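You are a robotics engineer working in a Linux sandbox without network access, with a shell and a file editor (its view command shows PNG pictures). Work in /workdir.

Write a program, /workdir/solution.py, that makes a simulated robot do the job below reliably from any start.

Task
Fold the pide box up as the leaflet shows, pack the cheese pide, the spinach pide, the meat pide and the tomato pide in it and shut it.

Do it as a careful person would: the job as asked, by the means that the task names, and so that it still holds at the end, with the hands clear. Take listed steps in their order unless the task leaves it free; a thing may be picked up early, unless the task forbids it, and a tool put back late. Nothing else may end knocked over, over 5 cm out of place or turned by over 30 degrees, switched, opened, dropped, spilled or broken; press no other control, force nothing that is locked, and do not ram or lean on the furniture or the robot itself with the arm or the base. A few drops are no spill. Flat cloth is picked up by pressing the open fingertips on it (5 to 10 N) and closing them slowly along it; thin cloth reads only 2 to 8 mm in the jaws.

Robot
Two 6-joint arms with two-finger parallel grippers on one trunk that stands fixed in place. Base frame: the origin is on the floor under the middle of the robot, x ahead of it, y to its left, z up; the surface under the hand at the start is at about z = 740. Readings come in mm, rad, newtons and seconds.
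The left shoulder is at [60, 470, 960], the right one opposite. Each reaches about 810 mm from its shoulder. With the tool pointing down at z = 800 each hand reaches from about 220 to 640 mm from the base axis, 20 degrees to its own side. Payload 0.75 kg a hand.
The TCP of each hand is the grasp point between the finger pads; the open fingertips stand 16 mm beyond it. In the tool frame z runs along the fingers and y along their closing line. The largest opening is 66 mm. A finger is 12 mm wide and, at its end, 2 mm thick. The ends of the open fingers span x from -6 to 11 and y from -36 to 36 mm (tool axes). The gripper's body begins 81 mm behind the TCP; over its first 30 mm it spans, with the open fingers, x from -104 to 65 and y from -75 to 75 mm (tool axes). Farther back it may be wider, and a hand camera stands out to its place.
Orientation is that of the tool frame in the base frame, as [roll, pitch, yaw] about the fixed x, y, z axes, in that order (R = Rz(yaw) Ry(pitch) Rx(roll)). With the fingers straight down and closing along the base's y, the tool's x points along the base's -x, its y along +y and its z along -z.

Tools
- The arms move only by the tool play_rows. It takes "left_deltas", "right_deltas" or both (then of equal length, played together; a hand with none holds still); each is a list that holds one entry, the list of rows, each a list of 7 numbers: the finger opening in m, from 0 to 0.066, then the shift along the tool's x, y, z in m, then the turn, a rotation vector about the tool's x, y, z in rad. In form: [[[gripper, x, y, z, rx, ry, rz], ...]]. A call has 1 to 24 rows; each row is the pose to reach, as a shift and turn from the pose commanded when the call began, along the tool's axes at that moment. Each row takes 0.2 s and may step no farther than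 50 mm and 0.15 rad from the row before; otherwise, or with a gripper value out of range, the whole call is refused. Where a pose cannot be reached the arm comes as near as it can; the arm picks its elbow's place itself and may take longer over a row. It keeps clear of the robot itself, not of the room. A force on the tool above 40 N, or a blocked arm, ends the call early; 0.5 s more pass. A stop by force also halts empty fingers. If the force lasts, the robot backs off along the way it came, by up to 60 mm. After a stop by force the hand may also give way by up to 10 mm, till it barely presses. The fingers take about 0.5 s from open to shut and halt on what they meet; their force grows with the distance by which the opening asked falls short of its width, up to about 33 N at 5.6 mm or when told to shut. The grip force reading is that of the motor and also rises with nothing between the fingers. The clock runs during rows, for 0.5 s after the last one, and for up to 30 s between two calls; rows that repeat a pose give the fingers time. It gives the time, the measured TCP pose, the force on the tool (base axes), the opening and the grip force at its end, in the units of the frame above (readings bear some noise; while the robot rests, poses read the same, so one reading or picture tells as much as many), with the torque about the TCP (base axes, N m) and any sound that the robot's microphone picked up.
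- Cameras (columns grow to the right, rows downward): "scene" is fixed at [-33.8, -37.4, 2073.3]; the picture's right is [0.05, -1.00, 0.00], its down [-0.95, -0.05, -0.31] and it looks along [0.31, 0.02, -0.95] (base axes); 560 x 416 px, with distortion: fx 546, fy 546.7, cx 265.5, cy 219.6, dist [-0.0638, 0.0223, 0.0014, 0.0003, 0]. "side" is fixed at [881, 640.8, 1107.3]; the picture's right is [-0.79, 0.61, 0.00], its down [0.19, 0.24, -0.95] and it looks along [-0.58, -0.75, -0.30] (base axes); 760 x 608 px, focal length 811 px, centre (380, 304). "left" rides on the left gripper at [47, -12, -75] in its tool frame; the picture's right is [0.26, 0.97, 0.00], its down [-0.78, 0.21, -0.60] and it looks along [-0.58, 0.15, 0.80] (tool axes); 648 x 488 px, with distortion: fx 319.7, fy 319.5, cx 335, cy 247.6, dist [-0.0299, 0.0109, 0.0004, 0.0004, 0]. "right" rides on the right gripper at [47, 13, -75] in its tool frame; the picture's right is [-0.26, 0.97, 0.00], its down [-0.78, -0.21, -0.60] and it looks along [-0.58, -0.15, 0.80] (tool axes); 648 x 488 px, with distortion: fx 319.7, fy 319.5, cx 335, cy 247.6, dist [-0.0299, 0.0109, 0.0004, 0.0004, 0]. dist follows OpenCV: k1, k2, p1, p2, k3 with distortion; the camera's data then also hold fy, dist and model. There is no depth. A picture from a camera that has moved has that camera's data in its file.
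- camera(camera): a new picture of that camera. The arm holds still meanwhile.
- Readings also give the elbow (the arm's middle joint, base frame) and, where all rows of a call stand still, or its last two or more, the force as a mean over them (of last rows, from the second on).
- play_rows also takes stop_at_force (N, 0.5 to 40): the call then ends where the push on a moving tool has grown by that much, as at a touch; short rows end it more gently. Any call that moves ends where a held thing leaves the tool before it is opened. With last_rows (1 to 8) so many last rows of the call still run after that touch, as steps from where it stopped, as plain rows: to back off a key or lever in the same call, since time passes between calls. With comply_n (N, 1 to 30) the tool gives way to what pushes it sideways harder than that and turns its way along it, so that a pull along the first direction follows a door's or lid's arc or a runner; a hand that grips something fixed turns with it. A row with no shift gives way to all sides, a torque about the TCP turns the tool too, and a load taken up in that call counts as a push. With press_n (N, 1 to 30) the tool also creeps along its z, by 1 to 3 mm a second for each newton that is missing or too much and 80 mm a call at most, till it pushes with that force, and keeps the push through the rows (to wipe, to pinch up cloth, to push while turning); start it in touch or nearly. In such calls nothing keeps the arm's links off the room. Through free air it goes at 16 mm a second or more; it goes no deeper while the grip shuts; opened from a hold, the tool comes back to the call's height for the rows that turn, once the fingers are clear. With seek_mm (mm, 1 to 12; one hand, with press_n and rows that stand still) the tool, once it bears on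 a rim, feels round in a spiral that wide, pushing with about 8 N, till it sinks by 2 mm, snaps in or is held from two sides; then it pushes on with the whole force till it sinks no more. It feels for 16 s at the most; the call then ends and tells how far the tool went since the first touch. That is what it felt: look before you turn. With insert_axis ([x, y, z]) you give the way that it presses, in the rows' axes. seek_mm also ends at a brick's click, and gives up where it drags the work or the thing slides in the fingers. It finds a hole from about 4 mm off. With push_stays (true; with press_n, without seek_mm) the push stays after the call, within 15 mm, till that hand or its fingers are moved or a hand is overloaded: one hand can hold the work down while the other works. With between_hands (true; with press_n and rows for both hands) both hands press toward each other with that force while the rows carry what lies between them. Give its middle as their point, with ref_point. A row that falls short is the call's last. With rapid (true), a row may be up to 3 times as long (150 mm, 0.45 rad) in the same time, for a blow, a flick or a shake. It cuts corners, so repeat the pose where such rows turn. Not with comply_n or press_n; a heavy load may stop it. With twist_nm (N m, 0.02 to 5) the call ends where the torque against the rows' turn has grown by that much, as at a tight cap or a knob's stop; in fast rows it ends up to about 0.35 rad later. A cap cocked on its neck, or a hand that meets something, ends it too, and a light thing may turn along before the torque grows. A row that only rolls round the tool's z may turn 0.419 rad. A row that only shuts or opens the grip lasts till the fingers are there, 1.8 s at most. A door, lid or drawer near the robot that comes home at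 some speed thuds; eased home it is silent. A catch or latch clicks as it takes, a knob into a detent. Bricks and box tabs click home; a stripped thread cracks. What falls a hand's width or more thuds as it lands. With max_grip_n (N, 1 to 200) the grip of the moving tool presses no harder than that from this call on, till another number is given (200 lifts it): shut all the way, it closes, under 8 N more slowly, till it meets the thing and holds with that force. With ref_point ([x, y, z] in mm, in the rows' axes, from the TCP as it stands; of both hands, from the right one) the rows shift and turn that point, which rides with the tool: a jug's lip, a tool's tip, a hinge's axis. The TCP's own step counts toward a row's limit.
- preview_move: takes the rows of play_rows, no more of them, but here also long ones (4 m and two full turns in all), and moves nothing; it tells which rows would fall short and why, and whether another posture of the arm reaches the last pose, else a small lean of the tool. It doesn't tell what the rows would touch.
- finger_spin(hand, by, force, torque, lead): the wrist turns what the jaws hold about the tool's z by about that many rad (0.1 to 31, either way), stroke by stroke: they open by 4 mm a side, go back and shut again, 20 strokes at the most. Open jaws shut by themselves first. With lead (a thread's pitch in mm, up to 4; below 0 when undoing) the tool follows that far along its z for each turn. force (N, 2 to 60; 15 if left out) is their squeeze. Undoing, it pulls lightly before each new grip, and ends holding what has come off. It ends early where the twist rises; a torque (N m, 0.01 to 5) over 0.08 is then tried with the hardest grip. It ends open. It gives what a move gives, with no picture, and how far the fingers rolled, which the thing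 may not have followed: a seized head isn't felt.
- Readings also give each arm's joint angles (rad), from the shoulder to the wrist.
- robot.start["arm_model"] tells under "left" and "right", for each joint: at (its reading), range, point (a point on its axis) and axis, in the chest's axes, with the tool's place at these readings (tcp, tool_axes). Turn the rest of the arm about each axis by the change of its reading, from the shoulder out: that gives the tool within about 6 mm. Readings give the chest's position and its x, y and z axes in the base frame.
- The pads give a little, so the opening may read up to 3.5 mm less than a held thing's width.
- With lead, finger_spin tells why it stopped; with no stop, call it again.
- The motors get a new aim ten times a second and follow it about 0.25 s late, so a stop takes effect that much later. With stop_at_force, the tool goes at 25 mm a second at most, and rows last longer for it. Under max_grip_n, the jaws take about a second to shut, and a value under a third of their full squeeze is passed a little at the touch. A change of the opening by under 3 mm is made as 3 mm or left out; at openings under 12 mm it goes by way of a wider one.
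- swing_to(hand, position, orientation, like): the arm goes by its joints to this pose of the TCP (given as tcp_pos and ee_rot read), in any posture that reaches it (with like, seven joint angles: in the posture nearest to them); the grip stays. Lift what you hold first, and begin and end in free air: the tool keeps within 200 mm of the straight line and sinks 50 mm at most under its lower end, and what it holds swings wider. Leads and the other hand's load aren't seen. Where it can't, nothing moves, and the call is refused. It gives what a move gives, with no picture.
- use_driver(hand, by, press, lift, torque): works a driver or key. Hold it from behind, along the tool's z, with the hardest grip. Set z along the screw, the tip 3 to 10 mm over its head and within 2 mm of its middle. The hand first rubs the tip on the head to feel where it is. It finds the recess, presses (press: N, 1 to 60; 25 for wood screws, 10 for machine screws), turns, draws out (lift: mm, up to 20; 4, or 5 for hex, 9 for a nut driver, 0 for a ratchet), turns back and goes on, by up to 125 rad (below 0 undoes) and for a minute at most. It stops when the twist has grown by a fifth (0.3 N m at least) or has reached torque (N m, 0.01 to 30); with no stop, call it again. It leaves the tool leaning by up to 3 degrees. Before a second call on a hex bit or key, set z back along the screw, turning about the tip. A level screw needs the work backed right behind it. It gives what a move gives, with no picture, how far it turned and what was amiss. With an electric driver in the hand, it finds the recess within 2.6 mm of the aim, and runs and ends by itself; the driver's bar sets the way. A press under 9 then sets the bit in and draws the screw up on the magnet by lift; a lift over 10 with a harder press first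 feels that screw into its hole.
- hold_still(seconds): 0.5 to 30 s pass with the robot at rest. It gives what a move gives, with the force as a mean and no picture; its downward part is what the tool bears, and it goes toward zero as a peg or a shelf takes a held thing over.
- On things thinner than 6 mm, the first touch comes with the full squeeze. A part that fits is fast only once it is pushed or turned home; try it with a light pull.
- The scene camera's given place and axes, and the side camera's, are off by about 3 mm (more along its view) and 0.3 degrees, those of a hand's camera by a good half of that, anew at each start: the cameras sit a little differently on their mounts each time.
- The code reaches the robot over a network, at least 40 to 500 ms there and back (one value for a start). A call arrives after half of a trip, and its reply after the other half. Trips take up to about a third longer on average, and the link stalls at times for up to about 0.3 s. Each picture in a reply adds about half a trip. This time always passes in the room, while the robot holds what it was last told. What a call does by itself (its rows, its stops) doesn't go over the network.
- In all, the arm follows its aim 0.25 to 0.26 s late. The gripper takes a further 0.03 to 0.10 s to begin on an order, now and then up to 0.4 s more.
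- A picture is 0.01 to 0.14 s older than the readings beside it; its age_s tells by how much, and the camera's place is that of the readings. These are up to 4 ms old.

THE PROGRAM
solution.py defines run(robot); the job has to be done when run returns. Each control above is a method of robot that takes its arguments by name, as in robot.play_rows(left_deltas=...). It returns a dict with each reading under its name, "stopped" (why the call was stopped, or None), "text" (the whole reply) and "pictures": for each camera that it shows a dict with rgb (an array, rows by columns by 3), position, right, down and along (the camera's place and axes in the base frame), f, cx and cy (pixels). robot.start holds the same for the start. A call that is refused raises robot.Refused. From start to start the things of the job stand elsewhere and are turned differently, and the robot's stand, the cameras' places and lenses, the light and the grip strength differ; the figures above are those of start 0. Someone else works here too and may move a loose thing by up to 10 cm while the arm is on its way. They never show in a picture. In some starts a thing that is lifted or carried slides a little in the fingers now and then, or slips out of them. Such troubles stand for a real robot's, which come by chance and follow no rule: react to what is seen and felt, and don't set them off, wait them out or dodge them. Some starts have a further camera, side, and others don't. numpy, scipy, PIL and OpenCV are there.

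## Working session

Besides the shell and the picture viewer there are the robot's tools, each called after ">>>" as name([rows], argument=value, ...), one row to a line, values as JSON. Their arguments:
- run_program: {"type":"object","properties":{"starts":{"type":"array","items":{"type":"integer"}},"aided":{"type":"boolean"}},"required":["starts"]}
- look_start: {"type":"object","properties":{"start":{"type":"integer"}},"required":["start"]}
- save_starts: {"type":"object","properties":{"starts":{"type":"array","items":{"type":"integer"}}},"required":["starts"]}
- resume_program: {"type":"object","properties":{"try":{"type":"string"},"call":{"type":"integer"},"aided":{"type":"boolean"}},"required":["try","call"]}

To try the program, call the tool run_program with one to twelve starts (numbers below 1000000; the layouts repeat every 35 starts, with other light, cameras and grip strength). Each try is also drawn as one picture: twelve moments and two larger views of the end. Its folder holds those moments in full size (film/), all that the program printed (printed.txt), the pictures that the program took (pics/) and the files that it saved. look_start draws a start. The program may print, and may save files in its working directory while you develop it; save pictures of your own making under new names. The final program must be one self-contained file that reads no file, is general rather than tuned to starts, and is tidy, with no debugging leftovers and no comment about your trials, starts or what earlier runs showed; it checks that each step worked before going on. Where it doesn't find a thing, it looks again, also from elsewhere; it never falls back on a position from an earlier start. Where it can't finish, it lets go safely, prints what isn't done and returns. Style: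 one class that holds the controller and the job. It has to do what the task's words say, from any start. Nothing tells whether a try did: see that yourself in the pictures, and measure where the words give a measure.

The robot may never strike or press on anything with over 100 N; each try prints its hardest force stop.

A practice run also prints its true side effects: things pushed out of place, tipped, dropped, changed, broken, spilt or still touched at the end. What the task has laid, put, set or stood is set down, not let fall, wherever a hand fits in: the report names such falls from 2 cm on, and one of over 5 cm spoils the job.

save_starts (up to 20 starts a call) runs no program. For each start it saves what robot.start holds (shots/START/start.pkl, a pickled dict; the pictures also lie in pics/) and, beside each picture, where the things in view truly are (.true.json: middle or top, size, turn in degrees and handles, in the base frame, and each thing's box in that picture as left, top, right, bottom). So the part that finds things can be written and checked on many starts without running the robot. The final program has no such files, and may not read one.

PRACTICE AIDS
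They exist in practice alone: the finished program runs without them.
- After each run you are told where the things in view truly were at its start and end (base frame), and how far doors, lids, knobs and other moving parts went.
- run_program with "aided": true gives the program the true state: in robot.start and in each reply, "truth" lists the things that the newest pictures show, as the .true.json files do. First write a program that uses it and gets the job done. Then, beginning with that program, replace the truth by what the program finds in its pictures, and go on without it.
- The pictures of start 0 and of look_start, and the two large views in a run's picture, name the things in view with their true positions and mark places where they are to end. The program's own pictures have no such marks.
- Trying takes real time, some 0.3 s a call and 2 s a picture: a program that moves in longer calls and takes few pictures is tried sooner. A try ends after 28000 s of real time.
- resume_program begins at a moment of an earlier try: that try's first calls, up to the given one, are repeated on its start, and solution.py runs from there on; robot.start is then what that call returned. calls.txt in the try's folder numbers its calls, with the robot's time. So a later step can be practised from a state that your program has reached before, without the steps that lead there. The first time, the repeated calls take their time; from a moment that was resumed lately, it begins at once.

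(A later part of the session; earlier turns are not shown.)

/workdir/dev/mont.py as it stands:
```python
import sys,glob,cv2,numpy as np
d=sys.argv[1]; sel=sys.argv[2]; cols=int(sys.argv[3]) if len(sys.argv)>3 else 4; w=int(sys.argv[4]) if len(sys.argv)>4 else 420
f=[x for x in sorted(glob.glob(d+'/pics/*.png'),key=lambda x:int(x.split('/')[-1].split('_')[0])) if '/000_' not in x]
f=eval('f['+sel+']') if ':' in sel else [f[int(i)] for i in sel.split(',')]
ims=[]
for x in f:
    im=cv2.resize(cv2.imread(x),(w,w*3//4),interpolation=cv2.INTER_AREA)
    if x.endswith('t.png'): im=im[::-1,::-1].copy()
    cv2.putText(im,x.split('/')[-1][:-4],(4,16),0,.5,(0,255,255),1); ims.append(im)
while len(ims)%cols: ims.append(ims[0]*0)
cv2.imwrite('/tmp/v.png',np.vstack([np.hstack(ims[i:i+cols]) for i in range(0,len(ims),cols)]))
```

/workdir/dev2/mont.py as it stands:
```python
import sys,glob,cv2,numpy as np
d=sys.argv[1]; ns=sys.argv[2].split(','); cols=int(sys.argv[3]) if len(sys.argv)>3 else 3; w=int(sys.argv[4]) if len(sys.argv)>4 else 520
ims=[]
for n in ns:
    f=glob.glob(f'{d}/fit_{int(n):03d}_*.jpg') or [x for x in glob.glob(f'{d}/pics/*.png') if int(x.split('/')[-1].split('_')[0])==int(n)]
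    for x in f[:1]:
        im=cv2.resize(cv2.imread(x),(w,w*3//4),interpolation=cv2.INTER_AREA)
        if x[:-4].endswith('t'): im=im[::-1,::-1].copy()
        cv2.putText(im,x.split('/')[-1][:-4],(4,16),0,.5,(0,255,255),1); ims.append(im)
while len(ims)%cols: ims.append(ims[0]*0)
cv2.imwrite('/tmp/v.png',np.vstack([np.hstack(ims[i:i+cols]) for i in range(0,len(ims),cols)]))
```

View /workdir/runs/086_start104/film.png

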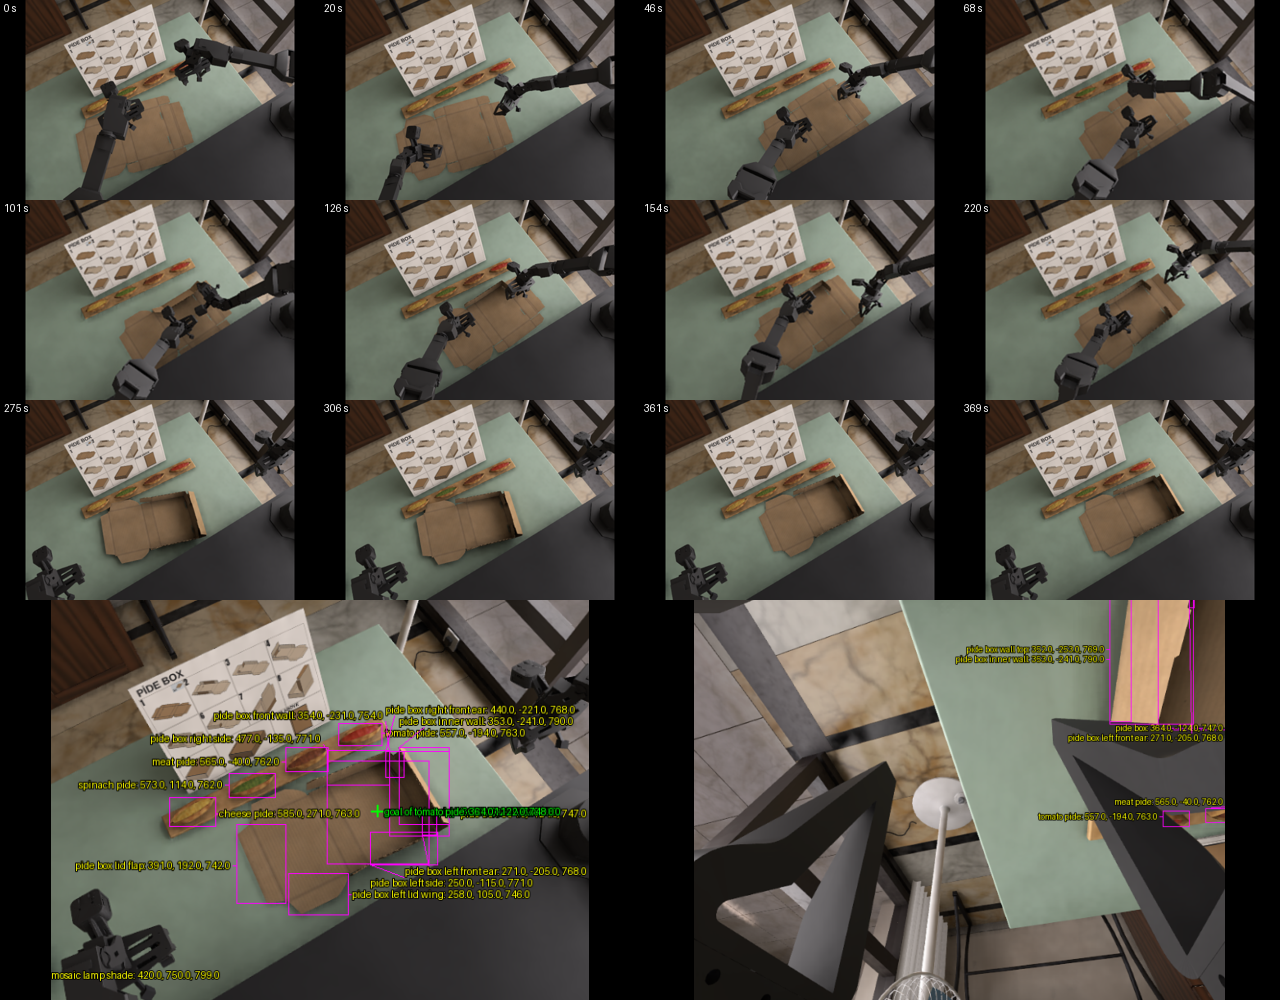

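```bash
cd /workdir/dev2 && cat > t36.py <<'E'
import glob,re,sys
rows=[]
for d in sorted(glob.glob('/workdir/runs/08[0-4]_*')+glob.glob('/workdir/runs/07[5-9]_*')):
    try: L=open(d+'/out.txt').read().split('\n')
    except Exception: continue
    L=[re.sub(r'\s+',' ',l).replace('[ ','[') for l in L]
    for i,l in enumerate(L):
        if '] heel '+sys.argv[1] in l:
            def f(l): 
                m=re.search(r'tip \[(.*?)\] err \[(.*?)\] rot \[(.*?)\] F \[(.*?)\] gap (.*)',l); return [[float(x) for x in g.split()] for g in m.groups()]
            try:
                n=next(x for x in L[i:i+8] if '] nipped' in x); p=next(x for x in L[i:i+12] if '] peak' in x)
            except StopIteration: continue
            h,n,p=f(l),f(n),f(p)
            pre=[x for x in L[max(0,i-8):i] if ' see ' in x][-1]
            e=re.search(r'err \[(.*?)\]',pre); fl=re.search(r'FLAP(-?\d+).*\|',pre)
            print(d[-11:].replace('_start',' '),'OK  ' if p[4][0]>float(sys.argv[2]) else 'FAIL','heel y%.1f z%.1f rotx%.1f Fz%.0f Fy%.0f'%(h[0][1],h[0][2],h[2][0],h[3][2],h[3][1]),'| nip y%.1f z%.1f gap%.1f'%(n[0][1],n[0][2],n[4][0]),'| peak y%.1f z%.1f gap%.1f'%(p[0][1],p[0][2],p[4][0]),'boxerr',e and e[1],'flap',fl and fl[1])
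E
python t36.py left 39 | tail -62
```

```text
077 11 FAIL heel y292.2 z2.9 rotx-0.1 Fz24 Fy-1 | nip y293.1 z2.8 gap43.5 | peak y298.0 z4.5 gap36.6 boxerr 3.6 -2.1 -0.3 flap None
077 12 FAIL heel y292.6 z1.6 rotx0.3 Fz15 Fy-0 | nip y293.1 z1.5 gap43.3 | peak y292.7 z2.6 gap34.8 boxerr 3.9 1.5 0.7 flap None
077 12 FAIL heel y294.0 z2.1 rotx0.2 Fz21 Fy-0 | nip y295.5 z1.7 gap40.8 | peak y294.8 z2.3 gap35.6 boxerr 5.3 1.4 0.7 flap -2
077 12 FAIL heel y292.4 z1.5 rotx0.4 Fz18 Fy1 | nip y292.9 z1.6 gap43.4 | peak y297.3 z2.3 gap37.0 boxerr 5.2 1.2 0.6 flap None
077 13 FAIL heel y291.2 z1.4 rotx-0.4 Fz17 Fy-2 | nip y292.0 z1.1 gap44.3 | peak y292.5 z2.3 gap35.3 boxerr -5.1 0.6 0.4 flap None
077 13 FAIL heel y293.0 z1.5 rotx-0.0 Fz22 Fy-1 | nip y296.0 z0.9 gap39.9 | peak y295.5 z1.9 gap35.1 boxerr -3.1 0.6 0.4 flap 3
077 13 FAIL heel y290.7 z1.4 rotx-0.0 Fz13 Fy-1 | nip y291.2 z1.1 gap44.8 | peak y297.1 z2.3 gap36.6 boxerr -3.1 0.1 0.4 flap 3
077 14 FAIL heel y292.6 z1.3 rotx0.0 Fz15 Fy-1 | nip y292.5 z1.3 gap43.9 | peak y297.4 z1.8 gap37.1 boxerr 3.2 1.8 1.  flap None
077 15 FAIL heel y292.8 z1.8 rotx-0.1 Fz16 Fy-2 | nip y293.2 z1.7 gap43.4 | peak y297.7 z3.7 gap36.5 boxerr -1.6 2.9 0.7 flap None
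/077 9 FAIL heel y292.6 z1.9 rotx-0.0 Fz18 Fy-3 | nip y293.8 z1.8 gap42.8 | peak y298.5 z3.2 gap36.7 boxerr 0.2 1.6 0.2 flap None
/077 9 FAIL heel y292.9 z2.3 rotx0.1 Fz11 Fy-5 | nip y297.5 z1.7 gap39.6 | peak y299.1 z3.1 gap35.6 boxerr 2.5 0.8 0.2 flap -17
082 23 FAIL heel y292.1 z1.7 rotx-0.2 Fz17 Fy-1 | nip y293.7 z1.9 gap42.8 | peak y297.9 z3.1 gap36.7 boxerr 4. 0.7 0.4 flap None
082 27 FAIL heel y291.8 z2.3 rotx-0.3 Fz22 Fy-0 | nip y293.1 z2.2 gap43.2 | peak y293.6 z3.2 gap35.2 boxerr -3.9 -0.9 0.1 flap None
082 27 FAIL heel y293.2 z2.2 rotx0.0 Fz15 Fy-2 | nip y296.7 z1.7 gap39.8 | peak y297.4 z2.8 gap37.0 boxerr -3.2 -1.9 -0.  flap None
082 28 FAIL heel y294.3 z1.3 rotx0.3 Fz21 Fy1 | nip y294.6 z1.3 gap42.1 | peak y298.0 z2.7 gap36.9 boxerr -0.8 3. 0.9 flap None
082 31 FAIL heel y292.4 z2.3 rotx0.1 Fz17 Fy-2 | nip y292.7 z2.5 gap44.0 | peak y298.2 z3.9 gap36.5 boxerr 0.3 2.9 0.2 flap None
082 33 FAIL heel y292.7 z1.8 rotx-0.1 Fz15 Fy-1 | nip y293.0 z1.7 gap43.4 | peak y298.7 z3.2 gap36.9 boxerr -4. 0. -0. flap None
082 39 FAIL heel y290.9 z3.0 rotx-0.4 Fz18 Fy-3 | nip y292.5 z2.8 gap43.4 | peak y297.5 z4.9 gap37.1 boxerr -6.1 2.5 0.3 flap None
082 45 FAIL heel y290.8 z1.9 rotx-0.2 Fz18 Fy-5 | nip y293.0 z2.1 gap42.9 | peak y297.0 z3.3 gap36.9 boxerr -9.2 5.8 0.9 flap None
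082 51 FAIL heel y292.8 z3.3 rotx0.2 Fz21 Fy-2 | nip y292.7 z3.5 gap43.6 | peak y297.6 z4.8 gap36.5 boxerr 0.2 -2.9 -0.9 flap None
082 52 FAIL heel y291.5 z2.1 rotx-0.2 Fz23 Fy-3 | nip y292.0 z2.0 gap44.8 | peak y298.3 z4.3 gap36.4 boxerr -0.8 7.9 1.2 flap None
082 61 FAIL heel y292.8 z2.1 rotx-0.1 Fz15 Fy-2 | nip y292.9 z1.9 gap43.5 | peak y297.9 z3.3 gap36.6 boxerr 1.2 -0.4 0.3 flap None
082 64 FAIL heel y292.8 z1.8 rotx0.2 Fz16 Fy-3 | nip y293.8 z1.8 gap42.2 | peak y297.9 z3.4 gap36.2 boxerr 3. 2.9 0.2 flap None
084 18 FAIL heel y292.8 z1.0 rotx0.1 Fz16 Fy-2 | nip y293.4 z1.0 gap43.2 | peak y294.4 z2.0 gap35.4 boxerr -1.9 -1.5 0.1 flap None
084 18 FAIL heel y294.6 z1.4 rotx0.1 Fz24 Fy-0 | nip y295.4 z1.5 gap41.0 | peak y294.9 z1.8 gap35.6 boxerr 0.1 -2.1 0.2 flap -2
084 18 FAIL heel y290.7 z1.2 rotx0.1 Fz12 Fy-4 | nip y291.4 z1.2 gap45.1 | peak y291.4 z1.9 gap36.2 boxerr -0.2 -2.1 0.3 flap -2
084 18 FAIL heel y296.1 z1.0 rotx0.0 Fz17 Fy-2 | nip y296.5 z1.1 gap40.2 | peak y295.8 z1.7 gap35.9 boxerr 0.4 -2.1 0.3 flap None
084 18 FAIL heel y292.9 z1.1 rotx0.1 Fz19 Fy-2 | nip y293.2 z1.0 gap42.9 | peak y294.2 z1.9 gap35.4 boxerr -0.4 -1.6 0.1 flap None
084 18 FAIL heel y293.5 z1.4 rotx0.2 Fz17 Fy-1 | nip y295.0 z1.0 gap41.3 | peak y296.9 z1.8 gap37.3 boxerr 0.5 -2.2 0.2 flap None
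084 19 FAIL heel y292.9 z2.5 rotx-0.0 Fz22 Fy-1 | nip y293.0 z2.4 gap43.4 | peak y297.0 z3.8 gap37.0 boxerr -7.9 0.2 -1.  flap None
084 20 FAIL heel y291.7 z2.4 rotx-0.3 Fz25 Fy-0 | nip y292.8 z2.4 gap43.7 | peak y297.7 z4.3 gap36.7 boxerr -0.6 3.2 0.9 flap None
084 22 FAIL heel y293.5 z1.3 rotx0.1 Fz24 Fy-3 | nip y293.4 z1.1 gap43.3 | peak y295.2 z2.5 gap35.3 boxerr -6.3 2.8 0.7 flap None
084 22 FAIL heel y293.7 z1.1 rotx0.3 Fz20 Fy-1 | nip y294.8 z1.0 gap41.4 | peak y295.2 z1.6 gap36.1 boxerr -5.2 2.3 0.7 flap -3
084 22 FAIL heel y290.3 z1.3 rotx0.2 Fz14 Fy-3 | nip y291.4 z0.9 gap44.8 | peak y296.7 z2.0 gap36.9 boxerr -4.8 2. 0.7 flap None
084 23 FAIL heel y291.9 z1.4 rotx-0.0 Fz15 Fy-2 | nip y292.7 z1.5 gap44.2 | peak y298.5 z2.8 gap36.7 boxerr 3.6 0.5 0.3 flap None
084 33 FAIL heel y292.2 z1.7 rotx-0.1 Fz23 Fy-0 | nip y294.2 z1.4 gap42.8 | peak y298.7 z3.2 gap36.6 boxerr -3.4 -0.1 -0.1 flap None
084 35 FAIL heel y290.7 z3.4 rotx-0.3 Fz19 Fy0 | nip y292.2 z3.0 gap44.5 | peak y298.0 z5.2 gap36.7 boxerr -6.2 0.6 -0.5 flap None
084 36 FAIL heel y292.8 z2.5 rotx-0.2 Fz21 Fy-1 | nip y293.6 z2.6 gap42.8 | peak y296.9 z4.3 gap36.9 boxerr -0.3 2.2 0.3 flap None
084 37 FAIL heel y292.7 z3.0 rotx-0.2 Fz20 Fy0 | nip y295.4 z2.8 gap41.6 | peak y297.9 z4.4 gap36.7 boxerr -5.5 -2.2 0.7 flap None
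084 38 FAIL heel y292.0 z2.4 rotx-0.1 Fz20 Fy-2 | nip y292.1 z2.7 gap43.6 | peak y295.9 z3.9 gap37.0 boxerr -10. 0.7 -0.2 flap None
084 39 FAIL heel y291.6 z2.7 rotx-0.2 Fz18 Fy-2 | nip y292.5 z2.5 gap43.4 | peak y297.2 z4.4 gap36.9 boxerr -4.9 3.4 0.3 flap None
084 52 FAIL heel y291.9 z1.9 rotx-0.0 Fz20 Fy-2 | nip y291.9 z1.8 gap44.8 | peak y298.4 z3.9 gap36.4 boxerr -0.5 7.5 1.2 flap None
```

```bash
cd /workdir && python dev2/mont.py runs/086_start98 224,226,235,239,249,470 3 520
```

```text
(no output)
```

View /tmp/v.png

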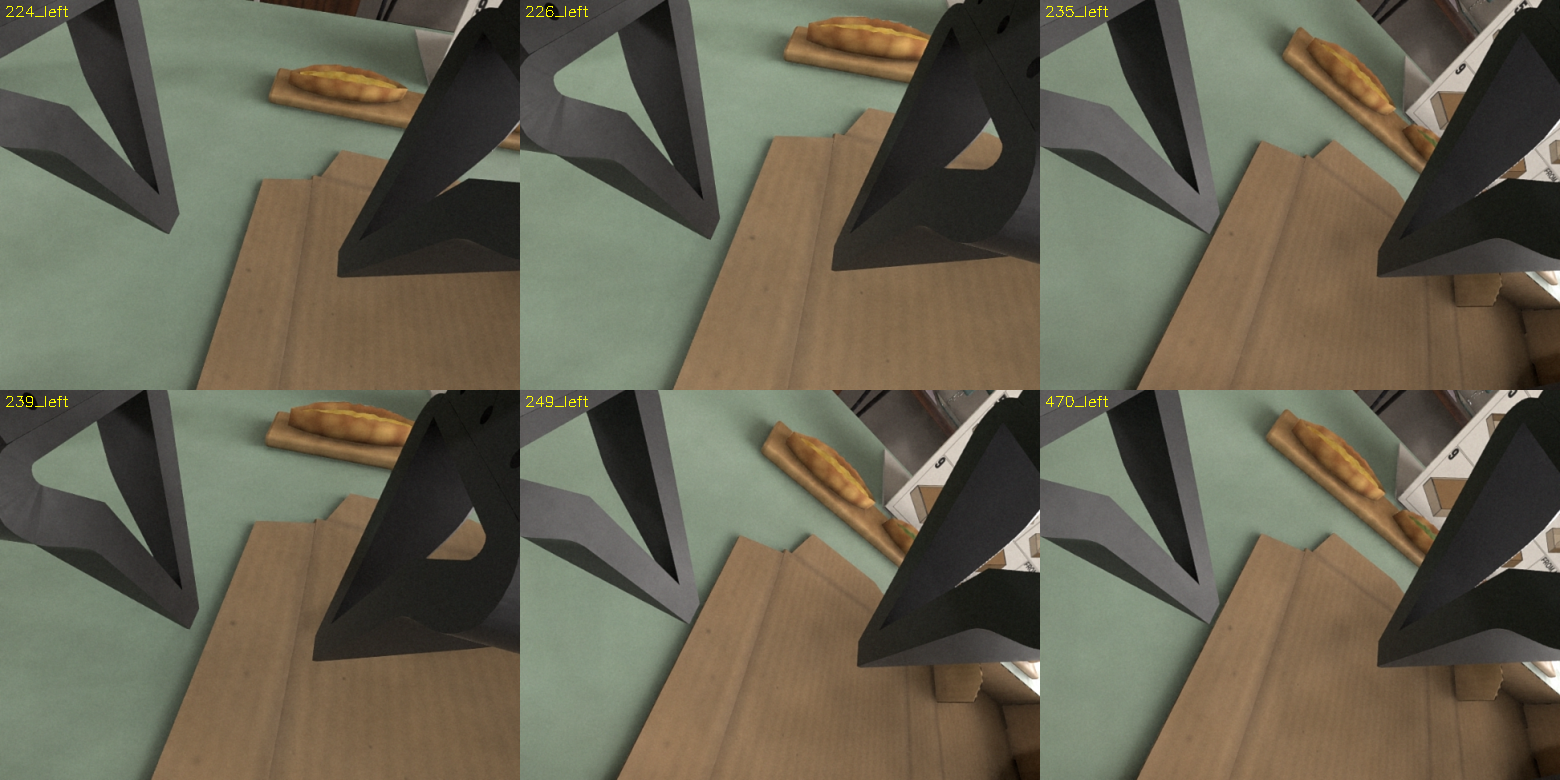

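```bash
cd /workdir/dev2 && wc -l geo.py eyes.py arms.py job.py dev.py && cat job.py
```

```text
   361 geo.py
   302 eyes.py
   210 arms.py
   904 job.py
    88 dev.py
  1865 total
from geo import *


class Job:
    def __init__(self, robot):
        self.robot, self.reply = robot, robot.start
        self.holding, self.way_back, self.creasing = None, None, ()
        self.start_arms()
        self.start_estimate()

    def plan(self):
        sides = (FAR, NEAR)
        return [('find the blank', self.find_blank), ('calibrate the hands', self.calibrate),
                *((f'fold the {named(side, "side")} and its front ear', self.fold_side, side) for side in sides),
                ('fold and lock the front wall', self.close_front),
                *((f'fold the {named(side, "back ear")}', self.fold_back_ear, side) for side in sides),
                ('raise the lid', self.raise_lid),
                *((f'fold the {named(side, "wing")}', self.fold_wing, side) for side in sides),
                ('fold the flap', self.fold_flap),
                *((f'pack the {kind} pide', self.pack, kind) for kind in FILLINGS),
                ('shut the lid', self.shut_lid)]

    def work(self):
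        plan = self.plan()
        while plan and self.insist(*plan[0]):
            plan.pop(0)
        print('Not done: ' + '; '.join(name for name, *_ in plan) if plan else 'The box is folded, packed and shut.')

    def insist(self, name, step, *arguments):
        """Does a step. After a setback it lets go, takes stock and tries again."""
        self.creasing = ()
        for _ in range(ATTEMPTS):
            try:
                step(*arguments)
                self.mark(name)  #dev
                return True
            except (RuntimeError, self.robot.Refused) as trouble:
                print(f'Could not {name}: {trouble}')
                self.note('SETBACK', name, trouble)  #dev
                self.stand_clear()
                self.review()
                self.mark(f'setback {self.n}')  #dev
        return False

    def require(self, condition, trouble):
        if not condition:
            raise RuntimeError(trouble)

    def stand_clear(self):
        """Puts back what is being carried, lets go of the box and takes both hands away."""
        def backing(hand, back, rise, opening):
            position, tool = self.pose(hand)
            position = position - back * tool[:, 2]
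            position[2] += np.clip(TABLE + 240 - position[2], 0, rise)
            return self.line(hand, [(position, tool, max(self.opening(hand), opening), NO_LOAD)], 20)
        if self.way_back:
            with suppress(RuntimeError, self.robot.Refused):
                self.set_down(*self.way_back)
        self.holding = self.way_back = None
        for stage in ((0, 0, 0), (0, 2, 28), (15, 5, 42), (25, 10, 56), (0, 130, 66)):
            with suppress(RuntimeError, self.robot.Refused):
                self.play({hand: backing(hand, *stage) for hand in HANDS}, rest=1, max_grip_n=200)
        with suppress(RuntimeError, self.robot.Refused):
            self.park(*HANDS)

    def park(self, *hands):
        self.play({hand: self.arc(hand, PARKED[hand]) for hand in hands}, free=True)

    # Looking

    def picture(self, camera):
        reply = self.robot.camera(camera=camera)
        self.log_picture(camera, reply)  #dev
        return self.prepare(camera, reply['pictures'][camera])

    def viewpoints(self):
        """Pictures of the table: the scene's, then those of each hand from several places above it."""
        yield self.picture('scene')
        for hand in HANDS:
            for aside in (300, 90):
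                self.fly(hand, (vec(330, -SIGN[hand] * aside, TABLE + 270), DOWN, 66))
                yield self.picture(hand)
            self.park(hand)

    def absorb(self, picture, reach=0, span=10):
        """Takes a picture into the estimate if the blank shows in it within reach of where it is expected."""
        start = self.sweep(picture, reach, reach / 5) if reach else self.state
        state, doubt, found, missed = self.fit(picture, start, span)
        good = found >= 15 and missed < 0.2 * found
        self.log_fit(picture, state, doubt, found, missed, good)  #dev
        if good:
            self.state, self.doubt = state, doubt
        return good

    def look(self, camera, reach=0, span=10):
        return self.absorb(self.picture(camera), reach, span)

    def loosen(self, shift, spin):
        """Allows for the blank having slid by about so many mm and degrees."""
        self.doubt[BOX, BOX] += np.diag(vec(shift, shift, spin) ** 2)

    def judge(self, picture, guesses, span):
        """Adopts the guess at some fold angles that a picture bears out best; the first has the benefit of the doubt."""
        before, verdicts = (self.state, self.doubt), []
        for guess in guesses:
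            self.state, self.doubt = before[0].copy(), before[1].copy()
            for crease, angle in guess.items():
                self.expect(crease, angle, 8)
            _, _, found, missed = self.fit(picture, self.state, span)
            verdicts.append((found - 2 * missed + 20 * (not verdicts), self.state, self.doubt))
        self.note('  judge', [v[0] for v in verdicts])  #dev
        _, self.state, self.doubt = max(verdicts, key=lambda verdict: verdict[0])
        self.absorb(picture, span=span)

    def stands(self, angles):
        return all(abs(self.folds()[crease] - angle) < 24 for crease, angle in angles.items())

    def confirm(self, camera, angles, span=15):
        """Looks whether creases have come to these angles or stand as they did before."""
        self.judge(self.picture(camera), (angles, {crease: self.folds()[crease] for crease in angles}), span)
        self.require(self.stands(angles), 'the fold has not held')

    def was_moved(self, reach=115):
        """Whether the box is no longer where it was; if so, the estimate follows it."""
        picture, state, doubt = self.picture('scene'), self.state.copy(), self.doubt.copy()
        place = self.sweep(picture, reach, 24)[BOX]
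        self.note('  swept', place - state[BOX])  #dev
        if apart(place, state[BOX]) > 9:
            self.forget(BOX, (20, 20, 6), place)
            if self.absorb(picture, span=7) and apart(self.state[BOX], state[BOX]) > 7:
                return True
            self.state, self.doubt = state, doubt
        return False

    def check_place(self):
        self.require(not self.was_moved(), 'the box has been moved')

    def review(self):
        """Finds the box again, and the angles of the creases that were being worked."""
        self.was_moved(220)
        self.loosen(3, 1.5)
        picture = self.picture('scene')
        for crease in self.creasing:
            self.judge(picture, [{crease: angle} for angle in (self.folds()[crease], 0, 30, 60, 88)], 7)

    def find_blank(self):
        self.forget(BOX, (100, 100, 30), WORK_MIDDLE)
        self.require(any(self.absorb(picture, 170, 7) for picture in self.viewpoints()), 'it is not in sight')

    def calibrate(self):
        """Shows the blank to both hand cameras from several sides, to find where the hands truly are."""
        pictures, centre = {hand: [] for hand in HANDS}, self.state[BOX][1]
        for x, aside, height, tilt, lean, roll in SURVEY:
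            poses = {hand: (vec(x, k * max(k * centre + 120 + k * 60, 50) + k * aside, TABLE + height),
                            tilted(-k * tilt, lean, k * roll), 66) for hand, k in zip(HANDS, (1, -1))}
            self.play({hand: self.arc(hand, poses[hand]) for hand in HANDS}, free=True)
            for hand in HANDS:
                pictures[hand].append(self.picture(hand))
        self.check_place()
        for hand in HANDS:
            self.sight_fingers(hand, pictures[hand] + [self.robot.start['pictures'][hand]])
        doubt = self.doubt.copy()
        for reach in (90, 0):
            self.doubt = doubt.copy()
            used = [[self.absorb(picture, reach, 15) for picture in pair] for pair in zip(*pictures.values())]
        self.require(np.sum(used, 0).min() >= 2, 'the blank does not show well enough')

    # Moving and holding the box

    def bring(self, goal, slack):
        if apart(goal, self.state[BOX]) > slack:
            if self.folds()['inner wall'] < 75:
                self.shove(goal)
            else:
                self.drag(goal)
                self.let_go('right')
            self.require(apart(goal, self.state[BOX]) < 20, 'the box has not slid to its place')

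    def shove(self, goal):
        """Slides the blank to a place and turn under a fingertip of each hand."""
        spots, fingers = {'left': vec(20, 215, CARD), 'right': vec(20, -110, CARD)}, {'left': 1, 'right': -1}
        if self.folds()['front wall'] > 20:
            spots['right'][1] = -25
        origin, axes = self.box_frame()
        for point in spots.values():
            point += axes[0] * max(0, 280 - origin[0] - axes[0] @ point)
            point[0] = min(point[0], 85)

        def pressing(hand, height=0, push=(0, 0, 0)):
            tool = self.box_frame()[1].T @ tilted(-20 * fingers[hand])
            return self.waypoint(spots[hand] + height * UP, tool, 66, fingers[hand], push)
        self.play({hand: self.arc(hand, pressing(hand, 70)) for hand in HANDS}, free=True)
        self.check_place()
        for hand in HANDS:
            self.look(hand)
        self.play({hand: self.line(hand, [pressing(hand, 8)], 20) for hand in HANDS}, free=True)
        self.play({hand: self.line(hand, [pressing(hand, 0, -8 * UP)], 4) for hand in HANDS})
        for _ in range(4):
            start, miss = self.state[BOX].copy(), goal - self.state[BOX]
            if apart(goal, start) < 4:
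                break
            spots = {hand: self.fingertip(hand, fingers[hand]) for hand in HANDS}
            shift = vec(*miss[:2], 0) @ about('z', start[2])
            waypoints = {hand: [] for hand in HANDS}
            for t in steps(0, 1, 8 / np.linalg.norm(miss * (1, 1, 3))):
                self.state[BOX] = start + t * miss
                for hand in HANDS:
                    drag = unit((shift + np.radians(miss[2]) * np.cross(UP, spots[hand])) * (1, 1, 0))
                    waypoints[hand].append(pressing(hand, 0, 4 * drag - 8 * UP))
            self.play({hand: self.line(hand, waypoints[hand]) for hand in HANDS})
            self.loosen(12, 4)
            self.look('scene', 30, 5)
            for hand in HANDS:
                self.look(hand)
        self.play({hand: self.withdrawal(hand, 70) for hand in HANDS}, free=True)
        self.loosen(2, 1)

    def hold(self, hand, x, y, tool, force=14):
        """Presses the blank to the table with the closed fingertips."""
        tip = vec(x, y, CARD + 1)
        self.fly(hand, self.waypoint(tip + 75 * UP, tool, 0))
        self.check_place()
        self.move(hand, [self.waypoint(tip + 10 * UP, tool, 0)], 20, free=True)
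        self.move(hand, [self.waypoint(tip, tool, 0, push=-force * UP)], 4)
        self.status(hand, 0, 'holds')  #dev
        self.require(self.fingertip(hand)[2] < 15, 'the hand has not come down on the base')

    def drag(self, goal):
        """Takes the tray by its front wall and slides it to a place and turn. The right hand keeps its hold."""
        def astride(height, opening, push=(0, 0, 0)):
            return self.waypoint((20, -83, height), DOWN, opening, push=push)
        self.fly('right', astride(110, 66))
        self.check_place()
        self.look('right')
        self.move('right', [astride(66, 34), astride(29, 34)], 20, free=True)
        self.move('right', [astride(29, 0)], rest=1)
        self.status('right', 0, 'has front wall')  #dev
        self.require(5 < self.opening('right') < 14, 'the front wall is not in the jaws')
        start, miss, waypoints = self.state[BOX].copy(), goal - self.state[BOX], []
        for t in steps(0, 1, 12 / max(12, np.linalg.norm(miss * (1, 1, 4)))):
            self.state[BOX] = start + t * miss
            waypoints.append(astride(29, 0))
        self.move('right', waypoints + [astride(29, 0, -5 * UP)])
        self.loosen(4, 2)
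        self.holding = 'wall'

    def hold_base(self):
        """Has the right hand press the tray down while the left works on the lid."""
        if self.holding == 'wall':
            self.let_go('right')
        if self.holding != 'base':
            self.bring(REAR_WORK_PLACE, 20)
            self.hold('right', 0, 0, tilted(18), 20)
            self.holding = 'base'

    def let_go(self, hand):
        self.move(hand, [(*self.pose(hand), opening, NO_LOAD) for opening in (0, 0, 24, 24)])
        self.lift(hand, 70, 66)
        self.holding = None
        self.look(hand)

    def check_pinch(self, hand, panel):
        self.status(hand, 0, 'pinches ' + panel)  #dev
        self.require(0.8 < self.opening(hand) < 10, f'the {panel} is not in the jaws')

    # Getting hold of a panel that lies flat

    def prise(self, hand, panel, x, lean, peak):
        """Makes the edge of a flat panel stand off the table."""
        _, way, edge = extent(panel)
        for low, shift in NIPS:
            if self.folds()[panel] < 11:
                self.nip(hand, panel, x, lean, peak, low, shift)
            self.move(hand, [self.waypoint((x, edge + 10 * way, 45), tilted(-35 * way, lean), 66, way)], free=True)
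            self.expect(panel, sprung(peak) / 2, 12)
            if any(self.look(hand, span=span) for span in (32, 22)) and self.folds()[panel] >= 11:
                return
        raise RuntimeError(f'the {panel} stays flat')

    def nip(self, hand, panel, x, lean, peak, low, shift):
        """Nips a panel between its edge and the card behind its crease, and bends it up."""
        crease, way, edge = extent(panel)
        heel, rest = vec(x, crease - way * min(63 - abs(edge - crease), 5), CARD), sprung(peak)

        def spanning(angle, spare, height=0):
            chord = spot(panel, {panel: angle}, x, edge, low - CARD / 2) - heel
            tool = tilted(way * np.degrees(np.arctan2(chord[2], way * chord[1])), lean)
            span = min(66, np.linalg.norm(chord) + max(spare, 0))
            tip = heel + vec(0, way * shift, 5 * abs(cos_sin(lean)[1]) + height)
            position, tool, _, load = self.waypoint(tip, tool, span, -way, -20 * UP * (height == 0))
            return position, tool, span + min(spare, 0), load
        self.fly(hand, spanning(0, 30, 70))
        self.look(hand)
        self.move(hand, [spanning(0, 3, 25)], 20, free=True)
        self.look(hand)
        self.settle(hand, spanning(0, 3, 7))
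        self.move(hand, [spanning(0, 3, 0.5), spanning(0, 3)], 4)
        self.status(hand, -way, 'heel')  #dev
        self.move(hand, [spanning(0, 0), spanning(0, -7)], rest=2, max_grip_n=14)
        self.status(hand, -way, 'nipped')  #dev
        self.move(hand, [spanning(angle, -7) for angle in steps(0, peak, 4)])
        self.status(hand, -way, 'peak'); self.peek(hand)  #dev
        self.move(hand, [spanning(angle, -7) for angle in steps(peak, rest + 3, 5)] + [spanning(rest, spare) for spare in (-1, 4)],
< truncated lines 311-643 >
...pe, slope + 50, ajar, 168, 176), (0, 200, 200, 500, 1100))
            push = placed('lid', folds(angle))[1][:, 2] * moment / reach - vec(0, np.interp(angle, (90, 110), (0, 2)), 0)
            return self.waypoint(tip - back * tool[:, 2], tool, np.interp(angle, (150, 158, 162), (66, 59, 62)), -1, push)

        def guiding(y, z, tilt, push=0, x=0):
            return self.waypoint((x, y, z), tilted(tilt), 0, push=(0, push, 0))

        def tucking(flap):
            _, y, z = spot('flap', folds(ajar, flap), 0, extent('flap')[2], -CARD / 2)
            return guiding(y - 2, max(z - 14, 56), np.interp(flap, (55, 105), (12, 27)), np.interp(flap, (50, 70), (0, 4)))

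        def entered():
            return self.fingertip('left', -1)[2] < 58.5
        self.fly('right', guiding(-110, 100, 55))
        self.check_place()
        self.move('right', [guiding(-82, 64, 55)], 20, free=True)
        self.move('right', [self.waypoint((0, -82, 52), tilted(55), 0, push=-14 * UP)], 4)
        self.status('right', 0, 'on wall')  #dev
        position, *others = behind(slope - 8, 45)
        self.fly('left', (position + 70 * UP, *others))
        self.move('left', [behind(slope - 8, 45), behind(slope - 8)], 25, free=True)
        for first, last in ((slope - 8, 142), (142, ajar)):
            self.move('left', [behind(angle) for angle in steps(first, last, 4)], 15, rest=1)
            self.status('left', -1, 'lid down'); self.peek()  #dev
            self.require(self.pose('left')[0][2] - self.goal('left')[0][2] < 6.5, 'a wing has caught on a wall')
        for crease, angle in SPRUNG_OPEN.items():
            self.expect(crease, angle, 8)
        self.mark('lid down')  #dev
        self.move('right', [guiding(*place) for place in ((-82, 54, 55), (-95, 57, 55), (-125, 60, 50), (-120, 75, 12))], 20, free=True)
        self.move('right', [tucking(flap) for flap in steps(40, 105, 6)], 8, rest=1)
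        self.status('right', 0, 'flap pushed'); self.peek()  #dev
        # The guiding fingers slide along the flap's edge, so that it does not stick on them.
        for first, last, x in ((ajar, 168, (0, 28)), (168, 172, (28, -12)), (172, 176, (-12, 28))):
            angles = np.linspace(first, last, 14)
            guide = [guiding(-72, np.interp(angle, (ajar, 165), (56, 49)), np.interp(angle, (ajar, 168), (27, 35)), 3, along)
                     for angle, along in zip(angles, np.linspace(*x, 14))]
            with suppress(RuntimeError):
                self.play({'left': self.line('left', [behind(angle) for angle in angles]), 'right': self.line('right', guide)}, rest=1)
            self.status('right', 0, 'flap in'); self.status('left', -1, 'flap in'); self.peek()  #dev
            if entered():
                break
        self.move('left', [(*self.pose('left'), self.asked['left'], behind(165)[3])])
        self.move('right', [guiding(*place, 0, x[1]) for place in ((-82, 57, 38), (-95, 61, 38), (-125, 64, 38), (-125, 100, 25))], 8)
        self.status('left', -1, 'guide out'); self.peek()  #dev
        self.require(entered(), 'the flap has not gone in')

    def press_shut(self):
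        """Presses the lid down till it is flush with the front wall, on which the other finger comes to bear."""
        def spanning(height, force=0):
            return self.waypoint((0, -81, height), tilted(8), 20, -1, -force * UP)
        self.move('right', [spanning(100)], 20, free=True)
        self.move('right', [spanning(78), spanning(56, 4), spanning(52, 19)], 5)
        self.lift('left', 60, 66)
        self.wait(8)
        self.status('right', -1, 'pressed'); self.peek()  #dev
        self.require(self.fingertip('right', -1)[2] < 58, 'it does not go down')
        self.lift('right', 70, 66)

    # The pides. Their places are x, y and the turn of their length away from y.

    def clear_view(self):
        """Parks the hands, and brings the tray back if it has been moved far."""
        self.park(*HANDS)
        self.was_moved()
        if apart(REAR_WORK_PLACE, self.state[BOX]) > 35:
            self.bring(REAR_WORK_PLACE, 0)
            self.park(*HANDS)

    def in_tray(self, place):
        """A pide's place in the box's frame."""
        origin, axes = self.box_frame()
        return vec(*((vec(*place[:2], TABLE) - origin) @ axes)[:2], (place[2] - self.state[BOX][2] + 90) % 180 - 90)

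    def lies_in_tray(self, place):
        return (np.abs(self.in_tray(place) - (0, 4, 0)) < (92, 23, 20)).all()

    def floor_at(self, picture, place):
        """The height of what a pide lies on: the tray, the bare table or the board."""
        if (np.abs(self.in_tray(place)[:2]) < (112, 87)).all():
            return TABLE + CARD
        flanks = np.array([(x, y, 0) for x in (-29, 29) for y in range(-30, 31, 5)]) @ about('z', place[2]).T
        bare = sample(self.cardness(picture), project(picture, self.view(picture), vec(*place[:2], BOARD) + flanks)) < -0.5
        self.note('   bare', bare.mean())  #dev
        return TABLE if bare.mean() > 0.75 else BOARD

    def find_pide(self, kind, packed):
        """A pide's place and the height of what it lies on. The meat pide is the duller of the two red ones."""
        for picture in self.viewpoints():
            places = []
            for _ in range(2 if kind == 'meat' else 1):
                places.append(self.spot_pide(picture, kind, *WITHIN_REACH, BOARD, packed + places))
                if places[-1] is None:
                    break
            else:
                place = min(places, key=lambda place: self.redness(picture, place))
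                floor = self.floor_at(picture, place)
                return self.match_filling(picture, kind, place, (20, 20), 1, floor, [place[2]], packed)[1], floor
        raise RuntimeError('it is not in sight')

    def grip_for(self, place, floor, hands=HANDS):
        """The squarest grip on a pide that one of these hands can reach."""
        axes, cramped = about('z', place[2]), np.interp(self.in_tray(place)[0], (185, 215), (-10, 0))

        def grip(hand, effort):
            tilt, skew, incline = (np.interp(effort, (0, 1, 2.4), angles)
                                   for angles in ((20, 35, 36), (0, 0, 34), (cramped, cramped, 22)))
            k = SIGN[hand]
            return Grip(hand, about('z', -k * skew) @ about('y', -incline) @ tilted(k * tilt, 0, 90 * k),
                        vec(0, k * tilt / 12, 1.5 + 5 * cos_sin(tilt)[1] + GRIPPED / 2 * abs(cos_sin(incline)[1])), tilt, skew)

        def elbow(grip):
            position = vec(*place[:2], floor) + axes @ (grip.tip - grip.tool @ TIP)
            return inverse(grip.hand, position, axes @ grip.tool)[2] - max(0, self.error(grip.hand)[2])
        grips = [max((grip(hand, effort) for hand in hands), key=elbow) for effort in np.linspace(0, 2.4, 49)]
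        best = next((grip for grip in grips if elbow(grip) > np.interp(grip.tilt, (29, 35), (0.9, 0.72))), max(grips, key=elbow))
        self.note('   grip', best.hand, best.tilt, best.skew, elbow(best) * 100)  #dev
        return best

    def sight_closely(self, hand, kind, place, floor):
        """A pide's place, bettered by a hand's camera, whose flat view tells less along its length than across it."""
        seen = self.spot_pide(self.picture(hand), kind, place, (28, 28), floor, glare=True)
        self.require(seen is not None and np.linalg.norm((seen - place)[:2]) < 22, 'it is not where it was seen')
        along = about('z', seen[2])[:2, 1]
        return seen + vec(*(0.75 * along * ((place - seen)[:2] @ along)), 0)

    def grasp(self, kind, place, floor):
        """Takes a pide gently across its middle. Gives the grip and the waypoints over its place."""
        grip = self.grip_for(place, floor)
        hand, sunk = grip.hand, -1.5

        def over(height, opening, back=0, aside=0, turned=0):
            axes, height = about('z', place[2] + turned), height - sunk + abs(grip.tool[2, 1]) * max(0, opening - GRIPPED) / 2
            return (vec(*place[:2], floor + height) + axes @ (grip.tip - grip.tool @ (TIP + vec(-aside, 0, back))),
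                    axes @ grip.tool, opening, NO_LOAD)
        self.fly(hand, over(30, 66, 110, 20))
        for back, aside in ((70, 18), (25, 6), (8, 0)):
            place = self.sight_closely(hand, kind, place, floor)
            if aside:
                grip = self.grip_for(place, floor, [hand])
            self.move(hand, [over(0, 66, back, aside)], 15 + back / 3, free=True)
        for _ in range(3):
            self.move(hand, [over(0, 55)], 5)
            high = self.pose(hand)[0][2] - over(sunk, 55)[0][2]
            self.note('      high', high)  #dev
            if high < 1.2:
                break
            sunk += high
        self.status(hand, 0, 'at pide')  #dev
        self.move(hand, [over(0, 0)], rest=10, max_grip_n=5)
        self.status(hand, 0, 'has pide'); self.note(self.reply[hand + '_grasp_force'])  #dev
        self.require(self.opening(hand) > 15, 'it is not in the jaws')
        self.way_back, sunk = (hand, over), 0
        return grip, over

    def swivel(self, kind, place, floor):
        """Slides a far pide round till it points at the shoulder, so that it can be gripped squarely."""
        grip, over = self.grasp(kind, place, floor)
        x, y = SHOULDER[grip.hand][:2] - place[:2]
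        turned = 0.85 * np.degrees(np.arctan(-x / y)) - place[2] + SIGN[grip.hand] * grip.skew
        self.way_back = None

        def nearer(opening, back=0):
            position, *others = over(1, opening, back, 0, turned)
            return position - vec(8, 22 * SIGN[grip.hand], 0), *others
        self.move(grip.hand, [nearer(0)], spin=4)
        self.status(grip.hand, 0, 'swivelled'); self.note('   turned', turned)  #dev
        self.move(grip.hand, [nearer(55, back) for back in (0, 0, 0, 35)] + [nearer(66, 115)], 15, max_grip_n=200)
        self.park(grip.hand)

    def pick(self, kind, packed):
        place, floor = self.find_pide(kind, packed)
        if self.grip_for(place, floor).skew > 9:
            self.swivel(kind, place, floor)
            place = self.find_pide(kind, packed)[0]
        grip, over = self.grasp(kind, place, floor)
        self.carry(grip.hand, self.line(grip.hand, [over(15, 0), over(66, 0)], 12))
        self.status(grip.hand, 0, 'lifted'); self.peek(grip.hand); self.note(self.seen.get(kind + ' pide'))  #dev
        return grip

    def carry(self, hand, path):
        if not self.play({hand: path}, free=True, carrying=True) or self.opening(hand) < 15:
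            self.way_back = None
            raise RuntimeError('it has slipped out of the jaws')

    def set_down(self, hand, over, *route):
        """Lowers the pide in a hand onto a place, given as the waypoints over it, and lets go."""
        self.carry(hand, self.line(hand, [*route, over(66, 0), over(27, 0)], 12))
        self.move(hand, [over(1, 0)], 5)
        self.status(hand, 0, 'set down'); self.pides()  #dev
        opening, self.way_back = self.opening(hand) + 9, None
        self.move(hand, [over(1, opening, back) for back in (0, 0, 0, 35)] + [over(1, 66, 115)], 15, max_grip_n=200)

    def put(self, grip, x):
        """Carries the pide in a hand round the lid and sets it down in the tray."""
        hand, dip = grip.hand, grip.tilt - 20
        tool, clear = about('x', -SIGN[hand] * dip) @ grip.tool, 66 + 62 * cos_sin(dip)[1]
        upright, front = about('y', np.degrees(np.arcsin(min(0, grip.tool[0, 2])))) @ grip.tool, 45 - 1.6 * dip

        def over(height, opening, back=0):
            return self.waypoint(vec(x, 4, CARD + height) + grip.tip - back * tool[:, 2], tool, opening)

        def passing(y):
            return self.waypoint(vec(np.interp(y, (front, 120), (165, 200)), y, CARD + 72) + grip.tip, upright, 0)
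        start = self.fingertip(hand)
        if start[0] > 112 or start[1] > 45:
            route = [passing(min(start[1], y)) for y in (start[1], 120, front)]
            self.carry(hand, self.arc(hand, route[0]))
            self.carry(hand, self.line(hand, route[1:], 25))
            self.way_back += tuple(route[::-1])
        self.carry(hand, self.line(hand, [over(clear, 0)], 25))
        if self.was_moved():
            self.carry(hand, self.line(hand, [over(clear + 15, 0)], 25))
            self.look(hand)
        self.set_down(hand, over)

    def nudge(self, place, x):
        """Slides a pide along the tray's floor toward a side wall with two fingertips."""
        start, way = self.in_tray(place), np.sign(x)
        lead = way * (26 if way > 0 else 24)

        def beside(x, height, opening=50):
            return self.waypoint((x - lead, start[1], height), DOWN, opening)
        clear = start[0] - way * (7 + 28 * abs(cos_sin(start[2])[1]))
        self.fly('right', beside(clear, 90))
        self.check_place()
        self.move('right', [beside(clear, CARD + 5)], 15, free=True)
        self.move('right', [beside(x, CARD + 5)], 6)
        self.status('right', 0, 'nudged')  #dev
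        self.move('right', [beside(x - way * 5, CARD + 6), beside(x - way * 5, 110, 66)], 20, free=True)
        self.loosen(3, 1)

    def survey_tray(self):
        """The places of the pides that lie properly in the tray."""
        self.fly('right', self.waypoint((-70, 0, 150), DOWN, 66))
        if self.was_moved():
            self.require(apart(REAR_WORK_PLACE, self.state[BOX]) < 35, 'the box has been moved')
        picture, seen, contents = self.picture('right'), [], {}
        self.require(self.absorb(picture), 'the tray does not show')
        for kind in FILLINGS:
            place = self.spot_pide(picture, kind, self.state[BOX], (100, 50), TABLE + CARD, seen)
            if place is not None:
                seen.append(place)
                if self.lies_in_tray(place):
                    contents['meat' if kind == 'tomato' and 'meat' not in contents else kind] = place
        return contents

    def tidy_tray(self):
        """Makes room for the next pide, and gives the places of those that are in."""
        contents = self.survey_tray()

        def astray(kind):
            slot = SLOTS[kind][1]
            return kind in contents and len(contents) < len(FILLINGS) and (slot - self.in_tray(contents[kind])[0]) * np.sign(slot) > 9
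        for kind in list(contents)[-2:]:
            for _ in range(3):
                if astray(kind):
                    self.nudge(contents[kind], SLOTS[kind][1])
                    contents = self.survey_tray()
            self.require(not astray(kind), f'the {kind} pide has not slid to its place')
        return contents

    def pack(self, kind):
        self.clear_view()
        packed = self.tidy_tray()
        if kind not in packed:
            self.park('right')
            self.put(self.pick(kind, list(packed.values())), SLOTS[kind][0])
            self.park('left')
            self.require(kind in self.tidy_tray(), 'it does not lie in the tray')
```

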